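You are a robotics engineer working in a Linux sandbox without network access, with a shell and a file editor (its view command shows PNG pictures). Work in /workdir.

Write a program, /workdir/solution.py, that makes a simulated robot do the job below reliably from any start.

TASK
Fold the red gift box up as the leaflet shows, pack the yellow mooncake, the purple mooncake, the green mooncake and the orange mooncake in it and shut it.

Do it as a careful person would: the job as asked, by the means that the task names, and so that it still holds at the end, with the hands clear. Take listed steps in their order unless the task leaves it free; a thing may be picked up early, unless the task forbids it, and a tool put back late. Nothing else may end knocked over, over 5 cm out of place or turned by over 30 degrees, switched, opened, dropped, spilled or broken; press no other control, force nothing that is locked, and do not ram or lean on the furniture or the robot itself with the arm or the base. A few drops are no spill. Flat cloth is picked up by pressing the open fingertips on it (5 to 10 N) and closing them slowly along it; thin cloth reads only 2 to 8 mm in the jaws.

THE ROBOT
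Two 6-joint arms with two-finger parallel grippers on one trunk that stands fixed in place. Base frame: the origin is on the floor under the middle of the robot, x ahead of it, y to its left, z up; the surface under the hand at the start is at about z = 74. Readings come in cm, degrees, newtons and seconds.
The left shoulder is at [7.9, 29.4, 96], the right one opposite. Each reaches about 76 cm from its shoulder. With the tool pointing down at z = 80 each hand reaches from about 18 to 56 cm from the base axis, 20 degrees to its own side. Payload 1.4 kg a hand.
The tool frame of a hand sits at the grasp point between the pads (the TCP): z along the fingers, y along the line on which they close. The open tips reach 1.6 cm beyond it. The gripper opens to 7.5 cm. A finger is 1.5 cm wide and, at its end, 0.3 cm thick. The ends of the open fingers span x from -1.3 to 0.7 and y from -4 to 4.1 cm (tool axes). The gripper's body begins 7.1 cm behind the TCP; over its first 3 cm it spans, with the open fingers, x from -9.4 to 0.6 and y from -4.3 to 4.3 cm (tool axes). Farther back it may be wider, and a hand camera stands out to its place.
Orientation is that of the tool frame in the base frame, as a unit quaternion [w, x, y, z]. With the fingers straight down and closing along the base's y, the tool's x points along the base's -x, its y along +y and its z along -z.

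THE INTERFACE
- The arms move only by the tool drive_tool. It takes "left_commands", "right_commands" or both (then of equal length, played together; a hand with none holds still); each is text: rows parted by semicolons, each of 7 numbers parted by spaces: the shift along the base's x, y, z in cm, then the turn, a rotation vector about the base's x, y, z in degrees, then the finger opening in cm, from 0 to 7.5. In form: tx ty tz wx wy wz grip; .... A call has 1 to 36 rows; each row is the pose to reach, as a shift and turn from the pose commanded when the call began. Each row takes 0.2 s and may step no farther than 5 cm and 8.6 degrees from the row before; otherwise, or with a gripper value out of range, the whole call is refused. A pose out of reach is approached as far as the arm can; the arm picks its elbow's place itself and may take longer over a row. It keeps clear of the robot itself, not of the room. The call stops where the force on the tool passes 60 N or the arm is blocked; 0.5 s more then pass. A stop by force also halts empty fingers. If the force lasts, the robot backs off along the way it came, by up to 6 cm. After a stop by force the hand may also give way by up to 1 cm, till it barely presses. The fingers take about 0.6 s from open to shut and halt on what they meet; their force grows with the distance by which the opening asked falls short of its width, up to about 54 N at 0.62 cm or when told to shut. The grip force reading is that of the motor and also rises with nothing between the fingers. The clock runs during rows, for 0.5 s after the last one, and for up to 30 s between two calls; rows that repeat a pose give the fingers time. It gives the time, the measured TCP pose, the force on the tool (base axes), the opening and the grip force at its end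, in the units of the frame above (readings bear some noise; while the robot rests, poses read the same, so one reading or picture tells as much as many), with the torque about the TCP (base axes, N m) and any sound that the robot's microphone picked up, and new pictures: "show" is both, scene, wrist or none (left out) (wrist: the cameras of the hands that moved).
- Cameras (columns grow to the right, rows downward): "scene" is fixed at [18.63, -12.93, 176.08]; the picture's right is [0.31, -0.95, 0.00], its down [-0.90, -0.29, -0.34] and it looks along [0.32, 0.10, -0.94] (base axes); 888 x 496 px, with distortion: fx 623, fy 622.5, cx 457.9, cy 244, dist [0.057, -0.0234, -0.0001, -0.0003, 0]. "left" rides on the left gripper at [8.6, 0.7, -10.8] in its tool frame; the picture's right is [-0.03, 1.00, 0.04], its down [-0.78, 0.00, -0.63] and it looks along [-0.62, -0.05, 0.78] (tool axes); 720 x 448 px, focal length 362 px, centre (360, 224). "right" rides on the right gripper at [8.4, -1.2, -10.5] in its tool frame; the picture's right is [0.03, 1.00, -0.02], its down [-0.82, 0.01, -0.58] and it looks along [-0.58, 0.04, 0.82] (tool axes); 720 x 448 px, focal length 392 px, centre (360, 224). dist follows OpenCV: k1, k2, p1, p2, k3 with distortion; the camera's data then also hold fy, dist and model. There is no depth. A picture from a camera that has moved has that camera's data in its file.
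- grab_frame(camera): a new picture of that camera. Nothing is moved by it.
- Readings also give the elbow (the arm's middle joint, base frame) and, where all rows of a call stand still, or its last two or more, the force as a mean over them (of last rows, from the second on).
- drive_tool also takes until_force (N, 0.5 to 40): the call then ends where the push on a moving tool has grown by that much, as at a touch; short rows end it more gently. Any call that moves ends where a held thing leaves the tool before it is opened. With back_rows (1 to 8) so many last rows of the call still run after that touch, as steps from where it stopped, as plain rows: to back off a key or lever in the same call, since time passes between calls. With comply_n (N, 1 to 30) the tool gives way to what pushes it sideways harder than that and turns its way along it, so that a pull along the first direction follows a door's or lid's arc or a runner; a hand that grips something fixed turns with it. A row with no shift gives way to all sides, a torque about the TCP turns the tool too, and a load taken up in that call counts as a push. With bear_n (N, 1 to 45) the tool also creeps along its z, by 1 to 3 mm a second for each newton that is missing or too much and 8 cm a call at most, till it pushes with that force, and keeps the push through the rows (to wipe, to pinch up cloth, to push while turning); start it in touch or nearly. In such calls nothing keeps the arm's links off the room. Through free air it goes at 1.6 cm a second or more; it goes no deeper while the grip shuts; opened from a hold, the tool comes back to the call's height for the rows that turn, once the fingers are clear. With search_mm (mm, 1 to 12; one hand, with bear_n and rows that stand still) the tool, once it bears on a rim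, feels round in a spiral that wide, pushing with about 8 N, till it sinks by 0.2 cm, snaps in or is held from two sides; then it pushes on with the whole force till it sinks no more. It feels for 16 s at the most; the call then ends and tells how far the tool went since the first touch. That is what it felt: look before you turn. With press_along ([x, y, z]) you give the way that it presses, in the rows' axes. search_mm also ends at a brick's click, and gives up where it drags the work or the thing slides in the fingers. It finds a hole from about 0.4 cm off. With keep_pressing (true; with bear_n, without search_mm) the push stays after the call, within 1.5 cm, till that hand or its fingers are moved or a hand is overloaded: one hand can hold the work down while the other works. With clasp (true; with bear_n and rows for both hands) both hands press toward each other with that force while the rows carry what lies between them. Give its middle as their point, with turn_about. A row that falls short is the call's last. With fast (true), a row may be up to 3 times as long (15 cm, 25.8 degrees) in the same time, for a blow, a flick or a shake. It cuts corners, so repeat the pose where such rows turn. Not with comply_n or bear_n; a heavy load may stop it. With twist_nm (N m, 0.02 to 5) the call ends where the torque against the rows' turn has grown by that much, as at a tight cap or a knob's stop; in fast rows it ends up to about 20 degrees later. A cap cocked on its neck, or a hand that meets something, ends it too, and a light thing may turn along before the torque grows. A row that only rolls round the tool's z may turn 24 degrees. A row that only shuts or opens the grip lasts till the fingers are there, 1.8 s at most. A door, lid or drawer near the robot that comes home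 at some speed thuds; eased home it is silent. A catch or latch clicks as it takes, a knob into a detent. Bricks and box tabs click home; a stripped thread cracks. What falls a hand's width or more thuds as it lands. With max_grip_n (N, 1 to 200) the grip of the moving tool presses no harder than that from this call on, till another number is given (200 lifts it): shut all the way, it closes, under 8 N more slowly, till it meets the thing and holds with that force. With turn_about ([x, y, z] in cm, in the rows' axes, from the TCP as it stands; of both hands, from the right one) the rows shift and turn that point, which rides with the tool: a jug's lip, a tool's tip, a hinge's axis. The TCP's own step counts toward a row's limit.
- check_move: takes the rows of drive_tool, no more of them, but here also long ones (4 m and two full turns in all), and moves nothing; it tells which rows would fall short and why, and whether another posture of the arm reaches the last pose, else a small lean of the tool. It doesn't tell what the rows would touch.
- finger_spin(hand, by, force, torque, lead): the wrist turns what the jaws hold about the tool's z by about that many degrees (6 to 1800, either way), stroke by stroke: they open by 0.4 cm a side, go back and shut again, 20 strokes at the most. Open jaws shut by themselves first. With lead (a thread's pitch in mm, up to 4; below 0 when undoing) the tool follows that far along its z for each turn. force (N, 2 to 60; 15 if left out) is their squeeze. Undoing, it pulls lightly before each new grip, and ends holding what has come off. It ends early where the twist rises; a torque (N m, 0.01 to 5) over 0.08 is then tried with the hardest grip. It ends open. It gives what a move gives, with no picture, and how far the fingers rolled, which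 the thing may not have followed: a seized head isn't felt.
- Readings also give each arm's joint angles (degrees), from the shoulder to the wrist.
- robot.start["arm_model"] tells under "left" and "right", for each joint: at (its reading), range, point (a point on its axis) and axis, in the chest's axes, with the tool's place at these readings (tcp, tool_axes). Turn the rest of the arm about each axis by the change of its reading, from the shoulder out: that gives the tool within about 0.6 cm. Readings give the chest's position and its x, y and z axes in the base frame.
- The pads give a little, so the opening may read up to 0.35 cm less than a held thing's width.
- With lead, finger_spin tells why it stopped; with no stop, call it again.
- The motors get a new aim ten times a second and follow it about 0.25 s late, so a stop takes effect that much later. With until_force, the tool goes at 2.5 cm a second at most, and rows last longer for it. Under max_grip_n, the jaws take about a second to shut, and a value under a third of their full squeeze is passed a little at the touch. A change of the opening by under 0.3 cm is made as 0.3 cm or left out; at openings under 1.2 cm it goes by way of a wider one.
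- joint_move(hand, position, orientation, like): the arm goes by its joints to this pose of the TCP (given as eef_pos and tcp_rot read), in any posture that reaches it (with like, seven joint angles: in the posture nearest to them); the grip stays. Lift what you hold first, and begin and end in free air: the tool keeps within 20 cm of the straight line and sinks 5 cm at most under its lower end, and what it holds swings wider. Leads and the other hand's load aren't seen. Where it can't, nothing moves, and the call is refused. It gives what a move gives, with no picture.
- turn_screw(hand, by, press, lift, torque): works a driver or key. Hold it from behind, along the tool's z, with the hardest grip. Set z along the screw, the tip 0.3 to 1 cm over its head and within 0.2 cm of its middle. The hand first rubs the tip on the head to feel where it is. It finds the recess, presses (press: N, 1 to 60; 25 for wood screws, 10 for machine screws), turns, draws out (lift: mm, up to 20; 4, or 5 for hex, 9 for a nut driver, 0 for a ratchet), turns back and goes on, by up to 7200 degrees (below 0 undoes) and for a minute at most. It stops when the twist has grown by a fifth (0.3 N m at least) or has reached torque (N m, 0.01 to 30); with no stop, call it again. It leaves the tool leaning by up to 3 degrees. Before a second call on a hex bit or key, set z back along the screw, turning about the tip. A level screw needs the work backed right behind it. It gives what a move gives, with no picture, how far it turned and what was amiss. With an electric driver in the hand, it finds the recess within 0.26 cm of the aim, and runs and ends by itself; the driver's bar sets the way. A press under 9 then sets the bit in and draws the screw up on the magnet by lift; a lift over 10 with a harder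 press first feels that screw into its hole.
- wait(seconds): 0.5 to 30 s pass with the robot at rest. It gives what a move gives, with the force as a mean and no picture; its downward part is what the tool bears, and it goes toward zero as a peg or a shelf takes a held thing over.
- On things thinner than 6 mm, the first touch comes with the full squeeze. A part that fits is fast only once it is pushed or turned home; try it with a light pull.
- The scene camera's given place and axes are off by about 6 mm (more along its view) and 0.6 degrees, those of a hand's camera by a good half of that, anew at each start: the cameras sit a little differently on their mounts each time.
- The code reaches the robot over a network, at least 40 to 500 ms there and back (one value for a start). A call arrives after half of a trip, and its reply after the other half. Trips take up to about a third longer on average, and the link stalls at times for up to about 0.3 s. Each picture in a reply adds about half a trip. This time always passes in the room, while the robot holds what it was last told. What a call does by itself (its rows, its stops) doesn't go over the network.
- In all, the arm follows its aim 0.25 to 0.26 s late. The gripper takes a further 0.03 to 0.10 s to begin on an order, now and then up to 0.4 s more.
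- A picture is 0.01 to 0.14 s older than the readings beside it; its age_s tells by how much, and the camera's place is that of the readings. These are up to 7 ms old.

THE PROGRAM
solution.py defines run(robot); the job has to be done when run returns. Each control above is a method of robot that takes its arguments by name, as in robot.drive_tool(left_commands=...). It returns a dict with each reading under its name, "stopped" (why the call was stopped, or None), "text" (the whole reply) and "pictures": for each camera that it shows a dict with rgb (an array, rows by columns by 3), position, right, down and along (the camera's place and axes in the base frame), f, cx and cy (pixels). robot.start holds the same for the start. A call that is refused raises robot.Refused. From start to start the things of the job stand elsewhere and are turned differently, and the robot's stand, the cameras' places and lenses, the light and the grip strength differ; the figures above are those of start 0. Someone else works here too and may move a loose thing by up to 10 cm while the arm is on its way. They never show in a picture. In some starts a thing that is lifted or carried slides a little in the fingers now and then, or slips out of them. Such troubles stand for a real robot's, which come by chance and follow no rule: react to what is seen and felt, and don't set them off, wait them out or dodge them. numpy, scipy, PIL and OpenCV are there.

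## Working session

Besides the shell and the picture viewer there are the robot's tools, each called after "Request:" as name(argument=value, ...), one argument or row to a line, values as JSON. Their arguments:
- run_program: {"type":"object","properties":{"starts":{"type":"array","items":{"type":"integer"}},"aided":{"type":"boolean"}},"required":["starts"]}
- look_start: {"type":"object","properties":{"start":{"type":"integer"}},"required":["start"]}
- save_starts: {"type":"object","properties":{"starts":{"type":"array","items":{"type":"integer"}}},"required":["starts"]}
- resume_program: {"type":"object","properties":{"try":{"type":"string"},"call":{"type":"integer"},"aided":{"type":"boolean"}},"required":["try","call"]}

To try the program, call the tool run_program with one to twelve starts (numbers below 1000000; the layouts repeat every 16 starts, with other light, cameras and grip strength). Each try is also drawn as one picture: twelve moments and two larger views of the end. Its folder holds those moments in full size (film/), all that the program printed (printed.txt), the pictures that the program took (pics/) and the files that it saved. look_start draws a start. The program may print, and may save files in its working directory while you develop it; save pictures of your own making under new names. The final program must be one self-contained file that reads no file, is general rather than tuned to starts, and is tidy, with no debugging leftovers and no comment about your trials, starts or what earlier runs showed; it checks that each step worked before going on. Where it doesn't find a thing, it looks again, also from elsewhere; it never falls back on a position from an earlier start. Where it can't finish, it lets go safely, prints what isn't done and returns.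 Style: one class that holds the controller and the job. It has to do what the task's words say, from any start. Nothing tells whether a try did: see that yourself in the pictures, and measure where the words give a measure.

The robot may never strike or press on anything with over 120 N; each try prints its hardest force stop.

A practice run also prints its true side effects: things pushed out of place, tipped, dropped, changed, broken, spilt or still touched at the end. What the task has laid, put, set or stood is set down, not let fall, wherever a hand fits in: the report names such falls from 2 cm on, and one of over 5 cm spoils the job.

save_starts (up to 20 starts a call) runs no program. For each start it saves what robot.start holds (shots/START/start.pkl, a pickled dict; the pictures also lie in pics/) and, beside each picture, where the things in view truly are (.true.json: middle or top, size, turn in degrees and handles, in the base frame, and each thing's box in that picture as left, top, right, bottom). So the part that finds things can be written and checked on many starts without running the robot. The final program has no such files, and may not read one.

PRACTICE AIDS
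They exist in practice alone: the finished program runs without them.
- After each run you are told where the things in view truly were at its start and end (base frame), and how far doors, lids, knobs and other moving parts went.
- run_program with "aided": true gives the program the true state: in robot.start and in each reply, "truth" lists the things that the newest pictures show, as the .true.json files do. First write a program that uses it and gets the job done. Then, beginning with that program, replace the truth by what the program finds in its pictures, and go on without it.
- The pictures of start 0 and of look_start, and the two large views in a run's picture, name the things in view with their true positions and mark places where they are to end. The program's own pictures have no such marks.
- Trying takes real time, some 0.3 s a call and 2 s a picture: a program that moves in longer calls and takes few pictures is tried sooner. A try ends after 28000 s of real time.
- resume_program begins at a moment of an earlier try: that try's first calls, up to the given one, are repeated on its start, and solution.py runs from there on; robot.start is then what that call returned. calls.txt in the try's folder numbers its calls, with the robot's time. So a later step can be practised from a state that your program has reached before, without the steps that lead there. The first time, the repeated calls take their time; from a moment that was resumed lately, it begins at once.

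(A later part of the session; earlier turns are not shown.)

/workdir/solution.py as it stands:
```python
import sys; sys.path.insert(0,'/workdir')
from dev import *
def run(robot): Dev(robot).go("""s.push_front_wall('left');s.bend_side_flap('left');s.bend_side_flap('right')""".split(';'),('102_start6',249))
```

```bash
cd /workdir && ls && cat st.sh go.sh build.sh lg.sh && wc -l src/*.py
```

```text
__pycache__
build.sh
cal.pkl
col.py
dev.py
e1.py
e2.py
e3.py
e4.py
e5.py
ed.py
ev.py
go.sh
job.py
leaf.pkl
lg.sh
lg2.sh
lib.py
mont.py
old_d_job.py
old_d_job2.py
pics
pnp.py
rp.py
runs
shots
sim.py
so.py
solution.py
src
src_096
src_097
src_098
src_099
st.sh
start0
t1.py
t10.py
t11.py
t12.py
t13.py
t14.py
t15.py
t16.py
t17.py
t18.py
t19.py
t2.py
t20.py
t21.py
t22.py
t23.py
t24.py
t25.py
t26.py
t27.py
t28.py
t29.py
t3.py
t30.py
t31.py
t32.py
t33.py
t34.py
t35.py
t36.py
t37.py
t38.py
t4.py
t5.py
t6.py
t7.py
t8.py
t9.py
tr.py
v
vis.py
x1.py
x2.py
zm.py
S1="s.survey();s.make_room()";S2="s.fold_end_walls()";S3="s.fold_ears()";S4="s.fold_side_walls()";S5="s.pack_cakes()";S6="s.fold_lid_flaps()";S7="s.close_box()"
# usage: go.sh "step;step" [try call]
cd /workdir; sh build.sh; python3 -c "import job" || exit 1
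R=None; [ -n "$2" ] && R="('$2',$3)"
cat > solution.py <<EOT
import sys; sys.path.insert(0,'/workdir')
from dev import *
def run(robot): Dev(robot).go("""$1""".split(';'),$R)
EOT
cd /workdir; cat src/*.py > job.py
# usage: lg.sh run from to
awk -v a=$2 -v b=$3 '{l=$0;sub(/^\./,"",l);split(l,w," ");if(w[1]~/^[0-9]+$/)n=w[1]+0;if(n>=a&&n<=b&&($0!~/^\./||ENVIRON["ALL"]))print}' runs/$1/log.txt | sed 's/  */ /g' | cut -c1-${W:-150}
   310 src/a_head.py
   398 src/b_see.py
   238 src/c_move.py
   555 src/d_job.py
   227 src/e_cake.py
   173 src/f_main.py
  1901 total
```

```bash
cd /workdir && cat src/d_job.py
```

```text
    # ------------------------------------------------------------------------ handling

    def park(self, hand):
        self.travel(hand, Way((33, 34, 97), tool(0, 15), 7.5), WORLD)
        self.idle.add(hand)

    @staticmethod
    def gazing(axes, target, distance=30):
        """The waypoint from which the hand's camera has the target in clear view beside the open fingers."""
        return Way(target - axes @ (distance * np.array([-.42, 0, .9]) + EYE), axes, 7.5)

    def survey(self):
        """Finds the blank and learns, by looking at it from several sides, where the hands truly are."""
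        views = [self.view(camera, picture) for camera, picture in self.robot.start['pictures'].items()]
        self.find_blank(views, range(-180, 180, 3))
        self.observe(views=views)
        self.find_leaflet(views)
        self.park('right')
        seen = []
        for hand in SIDE:
            views = []
            for yaw, ahead, inward, distance in ((-10, 20, 25, 30), (-65, 25, 0, 30), (-30, 25, -15, 34), (15, 10, 25, 34)):
                self.travel(hand, self.roomiest(hand, [
                    self.gazing(tool(yaw - SIDE[hand] * self.state[3] - round_by, ahead, inward), (x, 3, 0), distance)
                    for x in (5, 10) for round_by in (0, 25, -25, 50)]))
                views.append(self.view(hand))
                self.observe(views=views[-1:])
            self.find_fingertips(views)
            self.travel(hand, Way((38, 30, 99), tool(-25, 30), 7.5), WORLD)
            seen.append(self.view(hand))
            self.park(hand)
        seen.append(self.view('scene'))
        if self.observe(views=seen[-1:]) < .5:
            raise Unfinished('the blank is not to be seen')
        self.find_leaflet(seen)
        self.table_front = self.on_table(self.obstacles('left')[0].data)[:, 0].min() + 2

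    def hold_down(self, hand, at, axes, grip, force):
        """Pins the card to the table."""
        spot = np.array([*at, CARD])
        self.travel(hand, Way(spot + 4 * Z, axes, grip))
        self.move(hand, Way(spot + Z), Way(spot), Way(), Way(push=-force * Z), speed=1)
        self.holding.add(hand)

    def hold_floor(self, hand, wall=90):
        """Pins the box by its floor, clear of the lid up to this angle of the back wall."""
        ways = [Way(np.array([x, 3, CARD]), tool(yaw, ahead, inward), 0, -24 * Z) for x in (-1, -3) for ahead in (25, 35)
                for yaw, inward in ((-45, 0), (-15, 0), (-50, -15), (-75, -15), (-75, -28), (-100, -28), (-100, 0))]
        way = self.roomiest(hand, ways, 4.5, angles={'back wall': wall})
        self.hold_down(hand, way.at[:2], way.axes, way.grip, 24)

    def slide_box(self, hand, goal):
        """Slides the box, which the hand has pinched, over the table to a place."""
        start, push = self.state[:4].copy(), self.frame(hand)[1].T @ self.push[hand]
        self.move(hand, Way(push=0 * Z))
        held = Way(*self.tip(hand))
        span = goal[:3] + turn(Z * goal[3]) @ held.at - start[:3] - turn(Z * start[3]) @ held.at
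        places = np.linspace(start, goal, 3 + int(np.linalg.norm(span) / .8 + abs(goal[3] - start[3]) / 3))
        self.play(hand, [(self.solve(hand, held._replace(at=held.at + .1 * Z), place), self.grip[hand], 0 * Z) for place in places])
        self.state[:4] = goal + np.r_[(self.frame(hand, goal)[1] @ (self.tip(hand, place=goal)[0] - held.at))[:2], 0, 0]
        self.move(hand, held._replace(push=push))
        self.expect(slide=2)

    def astride_flap(self, hand, flap, angle, grip=0, away=0):
        """The waypoint with the jaws astride a wing or the tuck of the raised lid."""
        x, y = (RIDGE + 2.2, 6.2) if flap == 'tuck flap' else (FLOOR_X + WALL + 4.5, LID_Y + 2.8)
        spin, shift = self.posed(hand, flap, {flap: angle})
        axes = spin @ turn(Y * 90) @ tool(-90, np.interp(self.angle('back wall'), (55, 80), (88, 72)))
        return Way(spin @ (x, y + away, CARD / 2) + shift, axes, grip)

    def take_flap(self, hand, flap):
        self.travel(hand, self.astride_flap(hand, flap, self.angle(flap), 4, 6))
        self.move(hand, self.astride_flap(hand, flap, self.angle(flap), 4), speed=1)
        self.settle(hand)
        self.pinch(hand)

    def slide_blank(self, hand, goal):
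        wing = hand + ' lid wing'
        self.park(OTHER[hand])
        self.take_flap(hand, wing)
        self.slide_box(hand, goal)
        self.move(hand, Way(grip=3), Way(), self.astride_flap(hand, wing, self.angle(wing), 3, 6))
        self.inspect(hand, 'back wall')

    def slide_tray(self, hand, goal):
        self.park(OTHER[hand])
        self.hold_front(hand, 0)
        self.slide_box(hand, goal)
        self.inspect(hand, 'front wall')

    def let_go(self, hand, opening=2.6):
        """Eases the push, opens the jaws and draws the hand up and back."""
        at, axes = self.tip(hand)
        self.holding.discard(hand)
        self.move(hand, Way(push=0 * Z), Way(grip=max(self.width(hand), opening)), Way(), Way(at - 3 * axes[:, 2] + 5 * Z))
        self.idle.add(hand)

    def lever(self, hand, panel, spot, length, axes, heading=0):
        """Bends a flat flap up: one finger pins the card at the crease, the other's pad lifts the edge.

        The spot on the crease and the axes are given in the box frame turned by `heading`, so that the flap points along Y."""
        place = self.state[:4] + (0, 0, 0, SIDE[hand] * heading)
        span, edge = min(7.5, length + 1.6), np.array([spot[0], spot[1] + length, 0])

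        def tilted(angle, about, reach, **more):
            return Way(about + turn(X * angle) @ Y * reach, turn(X * angle) @ axes, **more)

        def levered(angle):
            return tilted(angle, edge - span * Y + CARD * Z, span / 2, push=-26 * Z)

        self.park(OTHER[hand])
        beside = tilted(-4.5, edge + .9 * Y, -span / 2, grip=span)
        self.travel(hand, beside._replace(at=beside.at + 4 * Z), place)
        self.move(hand, Way(beside.at + Z), speed=1, place=place)
        self.settle(hand)
        self.contact[hand] = outer = Y @ axes * SIDE[hand] * span / 2
        self.move(hand, Way(beside.at - .15 * Z), Way(), Way(push=-3 * Z), Way(beside.at + (0, -1.6, -.15), push=(0, -2.5, -3)),
                  speed=.4, place=place)
        edge[1] = self.tip(hand, place=place)[0][1] + span / 2
        self.move(hand, tilted(-4, edge, -span / 2, push=(0, -2, -8)), Way(push=(0, -1.5, -26)), place=place)
        steps = list(np.linspace(-2.2, -.2, 5))     # the jaws close bit by bit as the load passes to the inner finger
        for angle in np.arange(-3.5, 6, .5):
            self.contact[hand] = outer * np.interp(angle, (-4, -.5), (1, -1))
            self.move(hand, tilted(angle, edge, -span / 2), Way(), place=place)
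            while steps and max(turn_of(self.tip(hand, place=place)[1] @ axes.T)[0], angle - 5) > steps[0]:
                self.play(hand, [(self.aim[hand], self.grip[hand] - .31, self.push[hand])] * 2, max_grip_n=10)
                span, steps = self.width(hand), steps[1:]
            if not steps:
                break
        self.move(hand, *map(levered, np.r_[angle:angle + 4:.5, angle + 5:48:9j]), place=place)
        self.dwell(3)
        self.move(hand, *map(levered, np.linspace(48, 24, 5)), place=place)
        self.move(hand, Way(grip=span, push=-2 * Z), Way(grip=7.5, push=0 * Z))
        self.move(hand, Way(self.tip(hand, place=place)[0] + (0, 2, 5)), place=place, speed=1)
        self.expect({panel: 18}, slide=2)
        self.inspect(hand, panel)

    def inspect(self, hand, *panels, otherwise=None):
        """Looks at these panels, from further sides too while their creases stay in doubt."""
        spin, shift = self.posed(hand, panels[0], {})
        target = spin[:, :2] @ (PANELS[panels[0]].outline.mean(0) * (1, SIDE[hand])) + shift
        distance, aheads = 32, (15, 0, 30, 45, 60)
        if target[2] > 6:
            target, distance, aheads = np.array([3, 1, min(target[2], 11)]), 37, (40, 25, 55)
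        for yaw, inward in ((-60, 0), (-20, 20), (-95, 0)):
            self.travel(hand, self.roomiest(hand, [self.gazing(tool(yaw, ahead, inward), target, distance) for ahead in aheads]))
            self.idle.add(hand)
            if self.observe(hand, 'scene', otherwise=otherwise) < SURE:
                self.refind()
            elif all(self.doubt[CREASE[name], CREASE[name]] < 16 for name in panels):
                break

    def refind(self):
        """Searches for a box that is not as expected, and sets it down again if it has rocked back."""
        hands = [hand for hand in SIDE if hand in self.idle]
        for hand in hands:
            self.travel(hand, self.gazing(tool(-55, 25), (42, 0, TABLE), 42), WORLD)
            self.idle.add(hand)
        views, state, doubt, results = [self.view(camera) for camera in (*hands, 'scene')], self.state, self.doubt, []
        for rock in (0, self.angle('back wall')):
            self.state, self.doubt = np.r_[state[:ROCK], rock], doubt.copy()
            self.find_blank(views, state[3] + np.arange(-45, 46, 3))
            self.expect({name: self.angle(name) for name in CREASE if abs(self.angle(name)) > 8 and name not in self.locked})
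            results.append((self.observe(views=views), self.state, self.doubt))
        share, self.state, self.doubt = max(results, key=lambda result: result[0])
        if share < SURE:
            self.state, self.doubt = state, doubt
            raise Unfinished('the box is not to be made out')
        if self.state[ROCK] > 10:
            arc = [Way(FLOOR_X * X + turn(Y * rock) @ (-7, 3, CARD), tool(-70, 25, 15), 0)
                   for rock in np.linspace(self.state[ROCK] + 20, 0, 9)]
            self.travel('left', arc[0])
            self.move('left', *arc, speed=.6)
            self.state[ROCK] = 0
            self.let_go('left')
            self.expect(slide=2)

    def squeeze(self, hand, force):
        self.play(hand, [(self.aim[hand], 0, self.push[hand])] * 5, max_grip_n=force)

    def pinch(self, hand, force=50, thickness=CARD):
        self.squeeze(hand, force)
        if not thickness / 3 < self.width(hand) < thickness + .6:
            raise Unfinished(f'the {hand} hand has missed the card')

    def dwell(self, seconds=5):
        """Gives a bent crease the time to set."""
        self.take(self.robot.wait(seconds=seconds))

    def posed(self, hand, panel, angles):
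        """The turn and the shift of a panel at these crease angles, in the terms of the hand's waypoints."""
        mirror = np.array([1, SIDE[hand], 1])
        spin, shift = (part[NAMES.index(panel)] for part in panel_frames(np.r_[WORLD, self.bent(angles)[4:]]))
        return mirror[:, None] * spin * mirror, shift * mirror

    def hooked(self, hand, panel, edge, angles, hook, depth, gap=0):
        """The waypoint at which the pad of the hindmost finger bears a panel's edge, and later its tip the face.

        `hook` gives the axes, the opening, and the push toward the panel's crease and on its face."""
        spin, shift = self.posed(hand, panel, angles)
        out = np.cross(Z, PANELS[panel].axis) * (1, SIDE[hand], 1)
        spoke, face = spin @ out, spin[:, 2]
        on_pad = spoke @ out > -hook.axes[:, 2] @ out
        forward = -np.sign(hook.axes[:, 1] @ out) * hook.axes[:, 1]
        pad = np.cross(forward, np.cross(out, Z)) if on_pad else spoke
        at = spin @ (*edge, 0) + shift - depth * pad - (gap + .1) * face + forward * hook.grip / 2
        return hook._replace(at=at, push=np.array([-spoke, face]).T @ hook.push * (gap <= 0))

    def against(self, hand, panel, spot, angle, axes, gap=0):
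        """The waypoint at which the shut fingers hold a panel at an angle, near a spot of its outside."""
        index, (_, pivot, hinge, outline) = NAMES.index(panel), PANELS[panel]
        mirror = np.array([1, SIDE[hand], 1])
        spin, shift = (part[index] for part in panel_frames(np.r_[WORLD, self.bent({panel: angle})[4:]]))
        spin, spot = mirror[:, None] * spin, np.array([*spot, 0]) * mirror
        edges = FINGER_EDGES @ axes.T @ spin
        level = edges[FINGER_EDGES[:, 2] == 0]
        weights = np.exp(5 * level[:, 2])
        tip = spot - weights @ level / weights.sum()
        edges += tip
        over = (BOUNDS[index, :, :2] @ edges[:, :2].T < BOUNDS[index, :, 2:]).all(0)
        tip[2] -= edges[over, 2].max(initial=0) + gap
        strain = max(0, angle - max(self.angle(panel), set_after(angle))) * (gap <= 0)
        force = SPRING * np.ptp(outline @ hinge[:2]) * strain / np.cross(hinge, spot - pivot)[2]
        return Way(spin @ tip + shift * mirror, axes, 0, force * spin[:, 2])

    @staticmethod
    def spread(way, grip):
        """The waypoint with the jaws open and the inner finger where the shut ones were."""
        return way._replace(at=way.at + way.axes[:, 1] * grip / 2, grip=grip)

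    @staticmethod
    def on_wing(lid, wing, out, grip, wall=None):
        """The waypoint with the jaws astride a wing, for these slopes of the lid, the wing and the back wall."""
        wall = lid if wall is None else wall
        rise, face = turn(-Y * lid)[:, ::2].T
        spoke, across = cos(wing) * Y + sin(wing) * face, sin(wing) * Y - cos(wing) * face
        along = -cos(12) * spoke + sin(12) * rise
        at = ((FLOOR_X, LID_Y, CARD / 2) + turn(-Y * wall) @ X * WALL + 6.5 * rise + out * spoke
              - across * (grip - CARD) / 2)
        return Way(at, np.array([np.cross(across, along), across, along]).T, grip, face * wall / 30)

    def on_side_flap(self, slope, out, grip):
        way = self.on_wing(0, slope, out, grip)
        return Way(way.at + (-19, FLOOR_Y + WALL + WALL_TOP - LID_Y, 0), way.axes @ turn(-Y * 18), grip)

    def bend_side_flap(self, hand):
        flap = hand + ' inner wall'
        self.bend(flap, 10, lambda: self.lever(hand, flap, (.3, FLOOR_Y + WALL + WALL_TOP), FLAP - WALL - WALL_TOP, tool(0, 25)))

    def drag_blank(self, hand, goal):
        """Draws the flat blank to a place by the end of a side flap."""
        self.bend_side_flap(hand)
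        under = self.on_side_flap(37, 0, 4.5)
        self.travel(hand, under._replace(at=under.at + 8 * Y + 3 * Z))
        self.move(hand, Way(under.at + 7.5 * Y + .4 * Z), speed=.7)
        self.settle(hand)
        self.move(hand, Way(under.at + 3.8 * Y + .4 * Z), Way(self.on_side_flap(37, 0, 1.5).at + 3.6 * Y + .6 * Z, grip=1.5),
                  self.on_side_flap(37, 3.6, CARD), speed=.5)
        self.pinch(hand)
        self.slide_box(hand, self.state[:4] - 2.5 * np.r_[turn(Z * self.leaflet[3]) @ X, 0])
        self.slide_box(hand, goal)
        self.move(hand, self.on_side_flap(37, 4, 2.5), Way(), Way(self.tip(hand)[0] + (0, 4, 1.5)))
        self.inspect(hand, 'back wall')

    def lift_back_wall(self, hand):
        """Lifts the lid, and the back wall with it, by one of its wings."""
        helper, wing = OTHER[hand], hand + ' lid wing'
        if self.angle(wing) < 15:
            self.lever(hand, wing, (20, LID_Y), WING, tool(0, 33))
< truncated lines 270-274 >
... speed=.7)
        self.pinch(hand, 25)
        for part in np.linspace(0, 1, 13)[1:].reshape(3, 4):
            self.move(hand, *(self.on_wing(78 * t, 42, 1.8, 0, 95 * t) for t in part), speed=1)
        self.dwell()
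        self.move(hand, Way(grip=3, push=0 * Z), self.on_wing(50, 35, 2.5, 3)._replace(push=0 * Z), Way(self.on_wing(50, 30, 8, 3).at))
        self.expect({wing: 25, 'back wall': 40})
        self.inspect(hand, 'back wall', wing)
        self.let_go(helper)

    def push_back_wall(self, hand, angle=112):
        """Reaches in behind the half-raised back wall and folds it beyond upright."""
        helper, start = OTHER[hand], self.angle('back wall')

        def behind(angle, gap=0):
            way = self.against(hand, 'back wall', (11.6, 7), angle, tool(0, 0, 60), gap=gap)
            return self.spread(way, 3 * (angle < 85 and not gap))

        entry = np.array([14, 8, 2.1]) if start < 45 else behind(start, 1.5).at
        self.hold_floor(helper, angle)
        self.travel(hand, Way(entry + (0, 10, 3), behind(0).axes, 3))
        self.move(hand, Way(entry + 8 * Y), Way(entry))
        self.move(hand, *map(behind, np.linspace(max(50, start), angle, 12)), speed=.7)
        self.dwell(8)
        self.move(hand, *(behind(a, .3) for a in np.linspace(angle, set_after(angle) - 10, 8)))
        self.move(hand, Way(self.tip(hand)[0] + (1, 11, 2)))
        self.expect({'back wall': set_after(angle)})
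        self.inspect(hand, 'back wall')

    def push_front_wall(self, hand, angle=144):
        """Takes the edge of the front wall on a finger's pad and folds the wall over."""
        helper = OTHER[hand]
        self.bend('front wall', 10, lambda: self.lever(hand, 'front wall', (6, FLOOR_X), WALL, tool(180, 4), 90))

        def behind(angle, gap=0):
            hook = Way(None, tool(-90, 22, -30), 6 - min(angle, 60) / 60, (2 * (angle < 37), min(angle / 17, 4.3)))
            return self.hooked(hand, 'front wall', (-FLOOR_X - WALL, 3.5), {'front wall': angle}, hook,
                               np.interp(angle, (45, 75), (2, 1.2)), gap)

        start = self.angle('front wall')
        first = behind(start, .1)
        first.at[2] = max(first.at[2], 2)
        self.travel(hand, first._replace(at=first.at + (-2.2, 0, 3)))
        self.move(hand, Way(first.at - 2.2 * X), speed=.7)
        self.settle(hand)
        self.hold_down(helper, (3.8, 7), tool(-90, 27, -5), 3.5, 30)
        self.move(hand, first, speed=.7)
        self.follow(hand, map(behind, np.linspace(start + 8, angle, 16)))
        self.dwell(8)
        self.move(hand, *(behind(a, .5) for a in np.linspace(angle - 10, 70, 5)))
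        self.move(hand, Way(self.tip(hand)[0] + (-1, 0, 4)))
        self.expect({'front wall': 80, 'left front ear': 0, 'right front ear': 0})
        self.inspect(hand, 'front wall')
        self.let_go(helper)

    def steady(self, hand, hold, panel):
        """Has the other hand take hold of the box, unless it has one, and looks how the panel lies then."""
        if OTHER[hand] not in self.holding:
            self.expect()
            self.inspect(hand, panel)
            hold(OTHER[hand])
            self.expect()
            self.inspect(hand, panel)

    def fold_ear(self, hand, wall, angle=150):
        """Turns an ear of a standing wall in, and so far beyond that it stays along the floor's edge."""
        ear, end = f'{hand} {wall} ear', END[wall]

        def behind(angle, gap=0):
            axes = tool(np.clip((angle - 35) / 2, 0, 50), 0, 55) if end > 0 else tool(-85, 48, np.interp(angle, (50, 140), (-22, 15)))
            return self.against(hand, ear, (9.5 * end, EAR_Y + 4.2), angle, axes, gap)

        self.steady(hand, self.hold_front, ear)
        start = min(self.angle(ear), 0) - 10 * (end < 0)
        first = behind(start, 1.2)
        self.travel(hand, first._replace(at=first.at + (0, 4, 3)))
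        self.move(hand, Way(first.at + ((0, 3.6, 0) if end > 0 else (-1, 5, 0))), first)
        self.follow(hand, map(behind, np.arange(angle, start + 10, -14)[::-1]))
        self.dwell()
        self.move(hand, *(behind(a, .3) for a in np.linspace(angle - 10, 60, 6)))
        self.move(hand, Way(self.tip(hand)[0] + (0, 2, 4)))
        self.expect({ear: set_after(angle)})
        self.inspect(hand, ear)

    def astride_ear(self, hand, wall, fold=90, grip=0):
        ear = hand + ' back ear'
        spin, shift = self.posed(hand, ear, {'back wall': wall, ear: fold})
        return Way(spin @ (9.5, EAR_Y + 3.5, CARD / 2) + shift, tool(0, wall - 46), grip)

    def hold_ear(self, hand):
        """Pinches the back wall's folded ear, the handle by which the wall is righted and the box held."""
        way = self.astride_ear(hand, self.angle('back wall'), self.angle(hand + ' back ear'), 3)
        self.travel(hand, way._replace(at=way.at - 5.5 * way.axes[:, 2]))
        self.move(hand, way, speed=1)
        self.settle(hand)
        self.pinch(hand)
        self.holding.add(hand)
        self.lower_ear(hand, 72)

    def lower_ear(self, hand, wall):
        """Turns the back wall to an angle by the ear that the hand holds."""
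        at, hinge, start = self.tip(hand)[0], PANELS['back wall'].pivot, self.angle('back wall')
        for angle in np.linspace(start, wall, 3)[1:]:
            spin = turn(Y * (start - angle))
            self.move(hand, Way(hinge + spin @ (at - hinge), tool(0, angle - 46), 0, (30 - angle) / 7 * Z), speed=.5)
        self.expect({'back wall': wall, hand + ' back ear': 90}, 1, 5)

    def hold_front(self, hand, force=18):
        """Pins the box at the foot of the front wall, which the jaws hold a little short of upright."""
        def astride(angle, height, grip):
            spin, shift = self.posed(hand, 'front wall', {'front wall': angle})
            return Way(spin @ (-FLOOR_X - height, 4.3, CARD / 2) + shift, tool(-90, 32, angle - 90), grip)

        start = self.angle('front wall')
        self.travel(hand, astride(start, 8.5, 3.5))
        self.move(hand, astride(start, 5, 3.5), astride(84, 2, 3), speed=1)
        self.settle(hand)
        self.move(hand, astride(84, 1.2, 1.5), speed=.5)
        self.pinch(hand, 30)
        self.move(hand, astride(84, .3, 0), Way(push=-force * Z))
        self.holding.add(hand)
        self.expect({'front wall': 84}, 1, 3)

    def raise_side(self, hand):
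        """Stands a side wall up by the edge of its inner half."""
        chain = [f'{hand} {name}' for name in SIDE_WALL]
        self.steady(hand, self.hold_wall if self.locked else self.hold_front, chain[2])
        start = [self.angle(name) for name in chain]

        def lifted(angle, gap=0):
            angles = dict(zip(chain, np.maximum(start, (angle, angle / 6, 20 * (angle > 5)))))
            hook = Way(None, tool(0, 22, np.interp(angle, (30, 90), (50, 32))), 4.5, (0, angle / 80))
            return self.hooked(hand, chain[2], (-1, FLOOR_Y + FLAP), angles, hook, 2.6, gap)

        first = lifted(0)
        first.at[2] = max(first.at[2], 2.2)
        self.travel(hand, Way(first.at + (0, 3.5, 3), first.axes, first.grip))
        self.move(hand, Way(first.at + 3.5 * Y), speed=.7)
        self.settle(hand)
        self.move(hand, first, Way(), Way(), *map(lifted, range(10, 91, 10)), speed=.7)
        self.dwell()
        self.move(hand, *(lifted(angle, .6) for angle in range(80, 39, -10)))
        at = self.tip(hand)[0]
        self.move(hand, Way(at + (0, 2.5, 1)), Way(at + (0, 3, 5)))
        self.expect({chain[0]: 50, chain[2]: 20})
        self.inspect(hand, chain[0], chain[2])

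    def roll_side(self, hand):
        """Rolls a side wall's inner half over the ears with one finger while the other holds the outer half."""
        chain = [f'{hand} {name}' for name in SIDE_WALL]
        start = [self.angle(name) for name in chain]

        def rolled(outer, bend, lean, gap=0):
            bend = max(bend, start[1] + start[2] - 10)
            top = max(bend / 3, bend - 90)
            spin, shift = self.posed(hand, chain[2], dict(zip(chain, (outer, top, bend - top))))
            at = spin @ (np.interp(bend, (30, 110), (.5, 1.2)), FLOOR_Y + FLAP - 1.5, -.2 - gap) + shift
            across = (.2 + gap + (FLOOR_Y - at[1]) * sin(outer) + at[2] * cos(outer)) / sin(outer + lean)
            return self.spread(Way(at, tool(0, 47, lean), push=-3 * Z * (bend > 100)), across if bend > outer + 7 else 6)

        first = rolled(start[0], start[1] + start[2], 40, 1.5)
        self.travel(hand, first._replace(at=first.at + (0, 2, 2)))
        self.move(hand, first)
        self.settle(hand)
        self.move(hand, rolled(55, 15, 40), rolled(60, 20, 40), rolled(70, 25, 40), rolled(82, 28, 40), rolled(86, 50, 40), speed=.7)
        for bend, lean in ((70, 36), (90, 30), (110, 24), (135, 18), (155, 10), (170, 0)):
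            self.move(hand, rolled(88, bend, lean), speed=.5, max_grip_n=10)
            if bend == 110 and hand == self.first:
                self.lower_ear(OTHER[hand], 91)
        self.squeeze(hand, 10)
        self.squeeze(hand, 40)
        self.holding.add(hand)
        self.expect(dict(zip(chain, (90, 58, 122))), 1, 2)

    def seat_tabs(self, hand):
        """Presses the rolled wall down with the palm while the inner finger alone holds its tabs over the slots."""
        def bearing_down(force, outward=0, gap=0):
            axes = tool(0, 47) @ turn(-X * .7 * outward)
            return Way((-3.4, 9.4, WALL + 2 * CARD + gap) - axes @ HEEL, axes, 2.2, outward * Y - force * Z)

        self.clicks, self.contact[hand] = 0, HEEL
        self.move(OTHER[hand], Way(push=-20 * Z))
        for outward in (8, 10, 7, 11, 9):
            self.move(hand, bearing_down(0, outward, .7), Way(), Way(), Way(), speed=.4)
            for force in (6, 14, 22, 30):
                if not self.clicks:
                    self.move(hand, bearing_down(force, outward), speed=.4)
                    self.dwell(1.5)
            if self.clicks:
                self.move(hand, bearing_down(34, 5))
                self.dwell(4)
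            self.move(hand, bearing_down(15), bearing_down(0), bearing_down(0, 0, .6))
            self.squeeze(hand, 40)
            if self.clicks:
                break
        self.move(OTHER[hand], Way(push=0 * Z))
        return self.clicks > 0

    def hold_wall(self, hand):
        """Pins the finished tray by its side wall, in front of the wing."""
        way = Way(np.array([-1.5, EAR_Y, 3.9]), tool(0, 46), 3)
        self.travel(hand, way._replace(at=way.at + (-2, 0, 4.5)))
        self.move(hand, way, speed=1)
        self.settle(hand)
        self.pinch(hand, 50, 3 * CARD)
        self.move(hand, Way(push=-16 * Z))
        self.holding.add(hand)

    def twist(self, hand, flap, most):
        """Pinches a flap of the raised lid and turns it to an angle."""
        rest = set_after(most)
        self.steady(hand, self.hold_wall, 'lid')
        self.take_flap(hand, flap)
        self.move(hand, *(self.astride_flap(hand, flap, angle) for angle in np.linspace(self.angle(flap), most, 9)), speed=.7)
        self.dwell()
        self.move(hand, *(self.astride_flap(hand, flap, angle) for angle in np.linspace(most, rest, 4)))
        self.move(hand, Way(grip=3), Way(), self.astride_flap(hand, flap, rest, 3, 6))
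        self.expect({flap: rest})
        self.inspect(hand, flap, 'lid')

    def fold_wing(self, hand):
        """Turns a wing round onto the lid and presses it flat there, so that it springs back only to upright."""
        wing = hand + ' lid wing'
        self.bend(wing, 45, lambda: self.twist(hand, wing, 104))
        self.steady(hand, self.hold_wall, 'lid')
        spin, shift = self.posed(hand, 'lid', {})
        crease = spin @ (FLOOR_X + WALL + 4.8, LID_Y, 0) + shift

        def sweeping(before, beside, grip, push=(0, 0)):
            return self.spread(Way(crease + (-before, beside, 0), tool(-90, 71), push=-np.array([*push, 0])), grip)

        self.travel(hand, sweeping(3.3, 6.5, 5.2))
        self.move(hand, sweeping(3.3, 3, 5.2))
        self.follow(hand, [sweeping(3.7, 1, 5.2, (.8, 2.5)), sweeping(3.7, 0, 5.2, (.2, 3)),
                           sweeping(3.5, -1.3, 4.6, (0, 3)), sweeping(2.7, -2.4, 3, (0, 3))])
        self.move(hand, sweeping(1.2, -3.1, 1.3, (0, 1.5)), speed=.6, max_grip_n=50)
        self.dwell(10)
        self.move(hand, sweeping(3, -2.5, 4), sweeping(3.7, 0, 5), sweeping(3.7, 6, 5))
        self.expect({wing: 100})
        self.inspect(hand, wing)

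    def hold_rim(self, hand):
        """Pins the tray by the top of its side wall, from outside the sweep of the lid."""
        way = Way(np.array([-3.8, 9.45, WALL + .8]), tool(-90, 60), 3)
        self.travel(hand, way._replace(at=way.at + (0, 2, 3)))
        self.move(hand, Way(way.at + .7 * Z), speed=.7)
        self.settle(hand)
        self.move(hand, Way(way.at - .2 * Z), Way(), Way(push=-20 * Z), speed=.4)
        self.holding.add(hand)

    def astride_ridge(self, hand, lid, tuck, gap=0):
        """The waypoint with one fingertip on the tuck and, once the lid is low enough, the other on the lid."""
        angles, points, faces = {'lid': lid, 'tuck flap': tuck, 'back wall': 90}, [], []
        for panel, x in (('tuck flap', 3.2), ('lid', -2.3)):
            spin, shift = self.posed(hand, panel, angles)
            points.append(spin @ (RIDGE + x, -1, -.2) + shift)
            faces.append(spin[:, 2])
        span = points[1] - points[0]
        axes = tool(-90, np.interp(lid, (0, 45), (42, 20)), -max(-8, bearing(span[0], span[2])))
        way = Way(points[0] - gap * axes[:, 2], axes, push=(faces[0] * (tuck - 45) / 14 + faces[1] * lid / 30) * (gap <= 0))
        return self.spread(way, np.linalg.norm(span))

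    def shut_lid(self, hand):
        """Lowers the lid, bends the tuck in behind the front wall and presses the lid home."""
        def pressing(lid, force, lean=0):
            spin, shift = self.posed(hand, 'lid', {'lid': lid, 'back wall': 90})
            axes, grip = tool(-90, 20, -lean), 4.6 - lean / 55
            return Way(spin @ (RIDGE - 2.3, -1, -.2) + shift - axes[:, 1] * grip / 2, axes, grip, force * spin[:, 2])

        self.steady(hand, self.hold_rim, 'lid')
        lid, tuck = self.angle('lid'), self.angle('tuck flap')
        path = np.r_[np.linspace((lid, tuck), (52, 68), 8), np.linspace((52, 75), (55, 114), 7), np.linspace((57, 114), (72, 106), 6)]
        self.travel(hand, self.astride_ridge(hand, lid, tuck, 2))
        self.move(hand, self.astride_ridge(hand, lid, tuck, .2), speed=.6)
        self.steer(hand, [self.astride_ridge(hand, *angles) for angles in path]
                   + [pressing(lid, 4, lean) for lid, lean in ((76, 38), (80, 27), (83, 17), (86, 8), (88, 0), (90, 0))])
        self.move(hand, pressing(91, 15))
        self.dwell(10)
        self.let_go(hand)
        self.expect({'lid': 90, 'tuck flap': 90}, spread=8)
        self.inspect(hand, 'lid', otherwise={'lid': 55, 'tuck flap': 55})
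```

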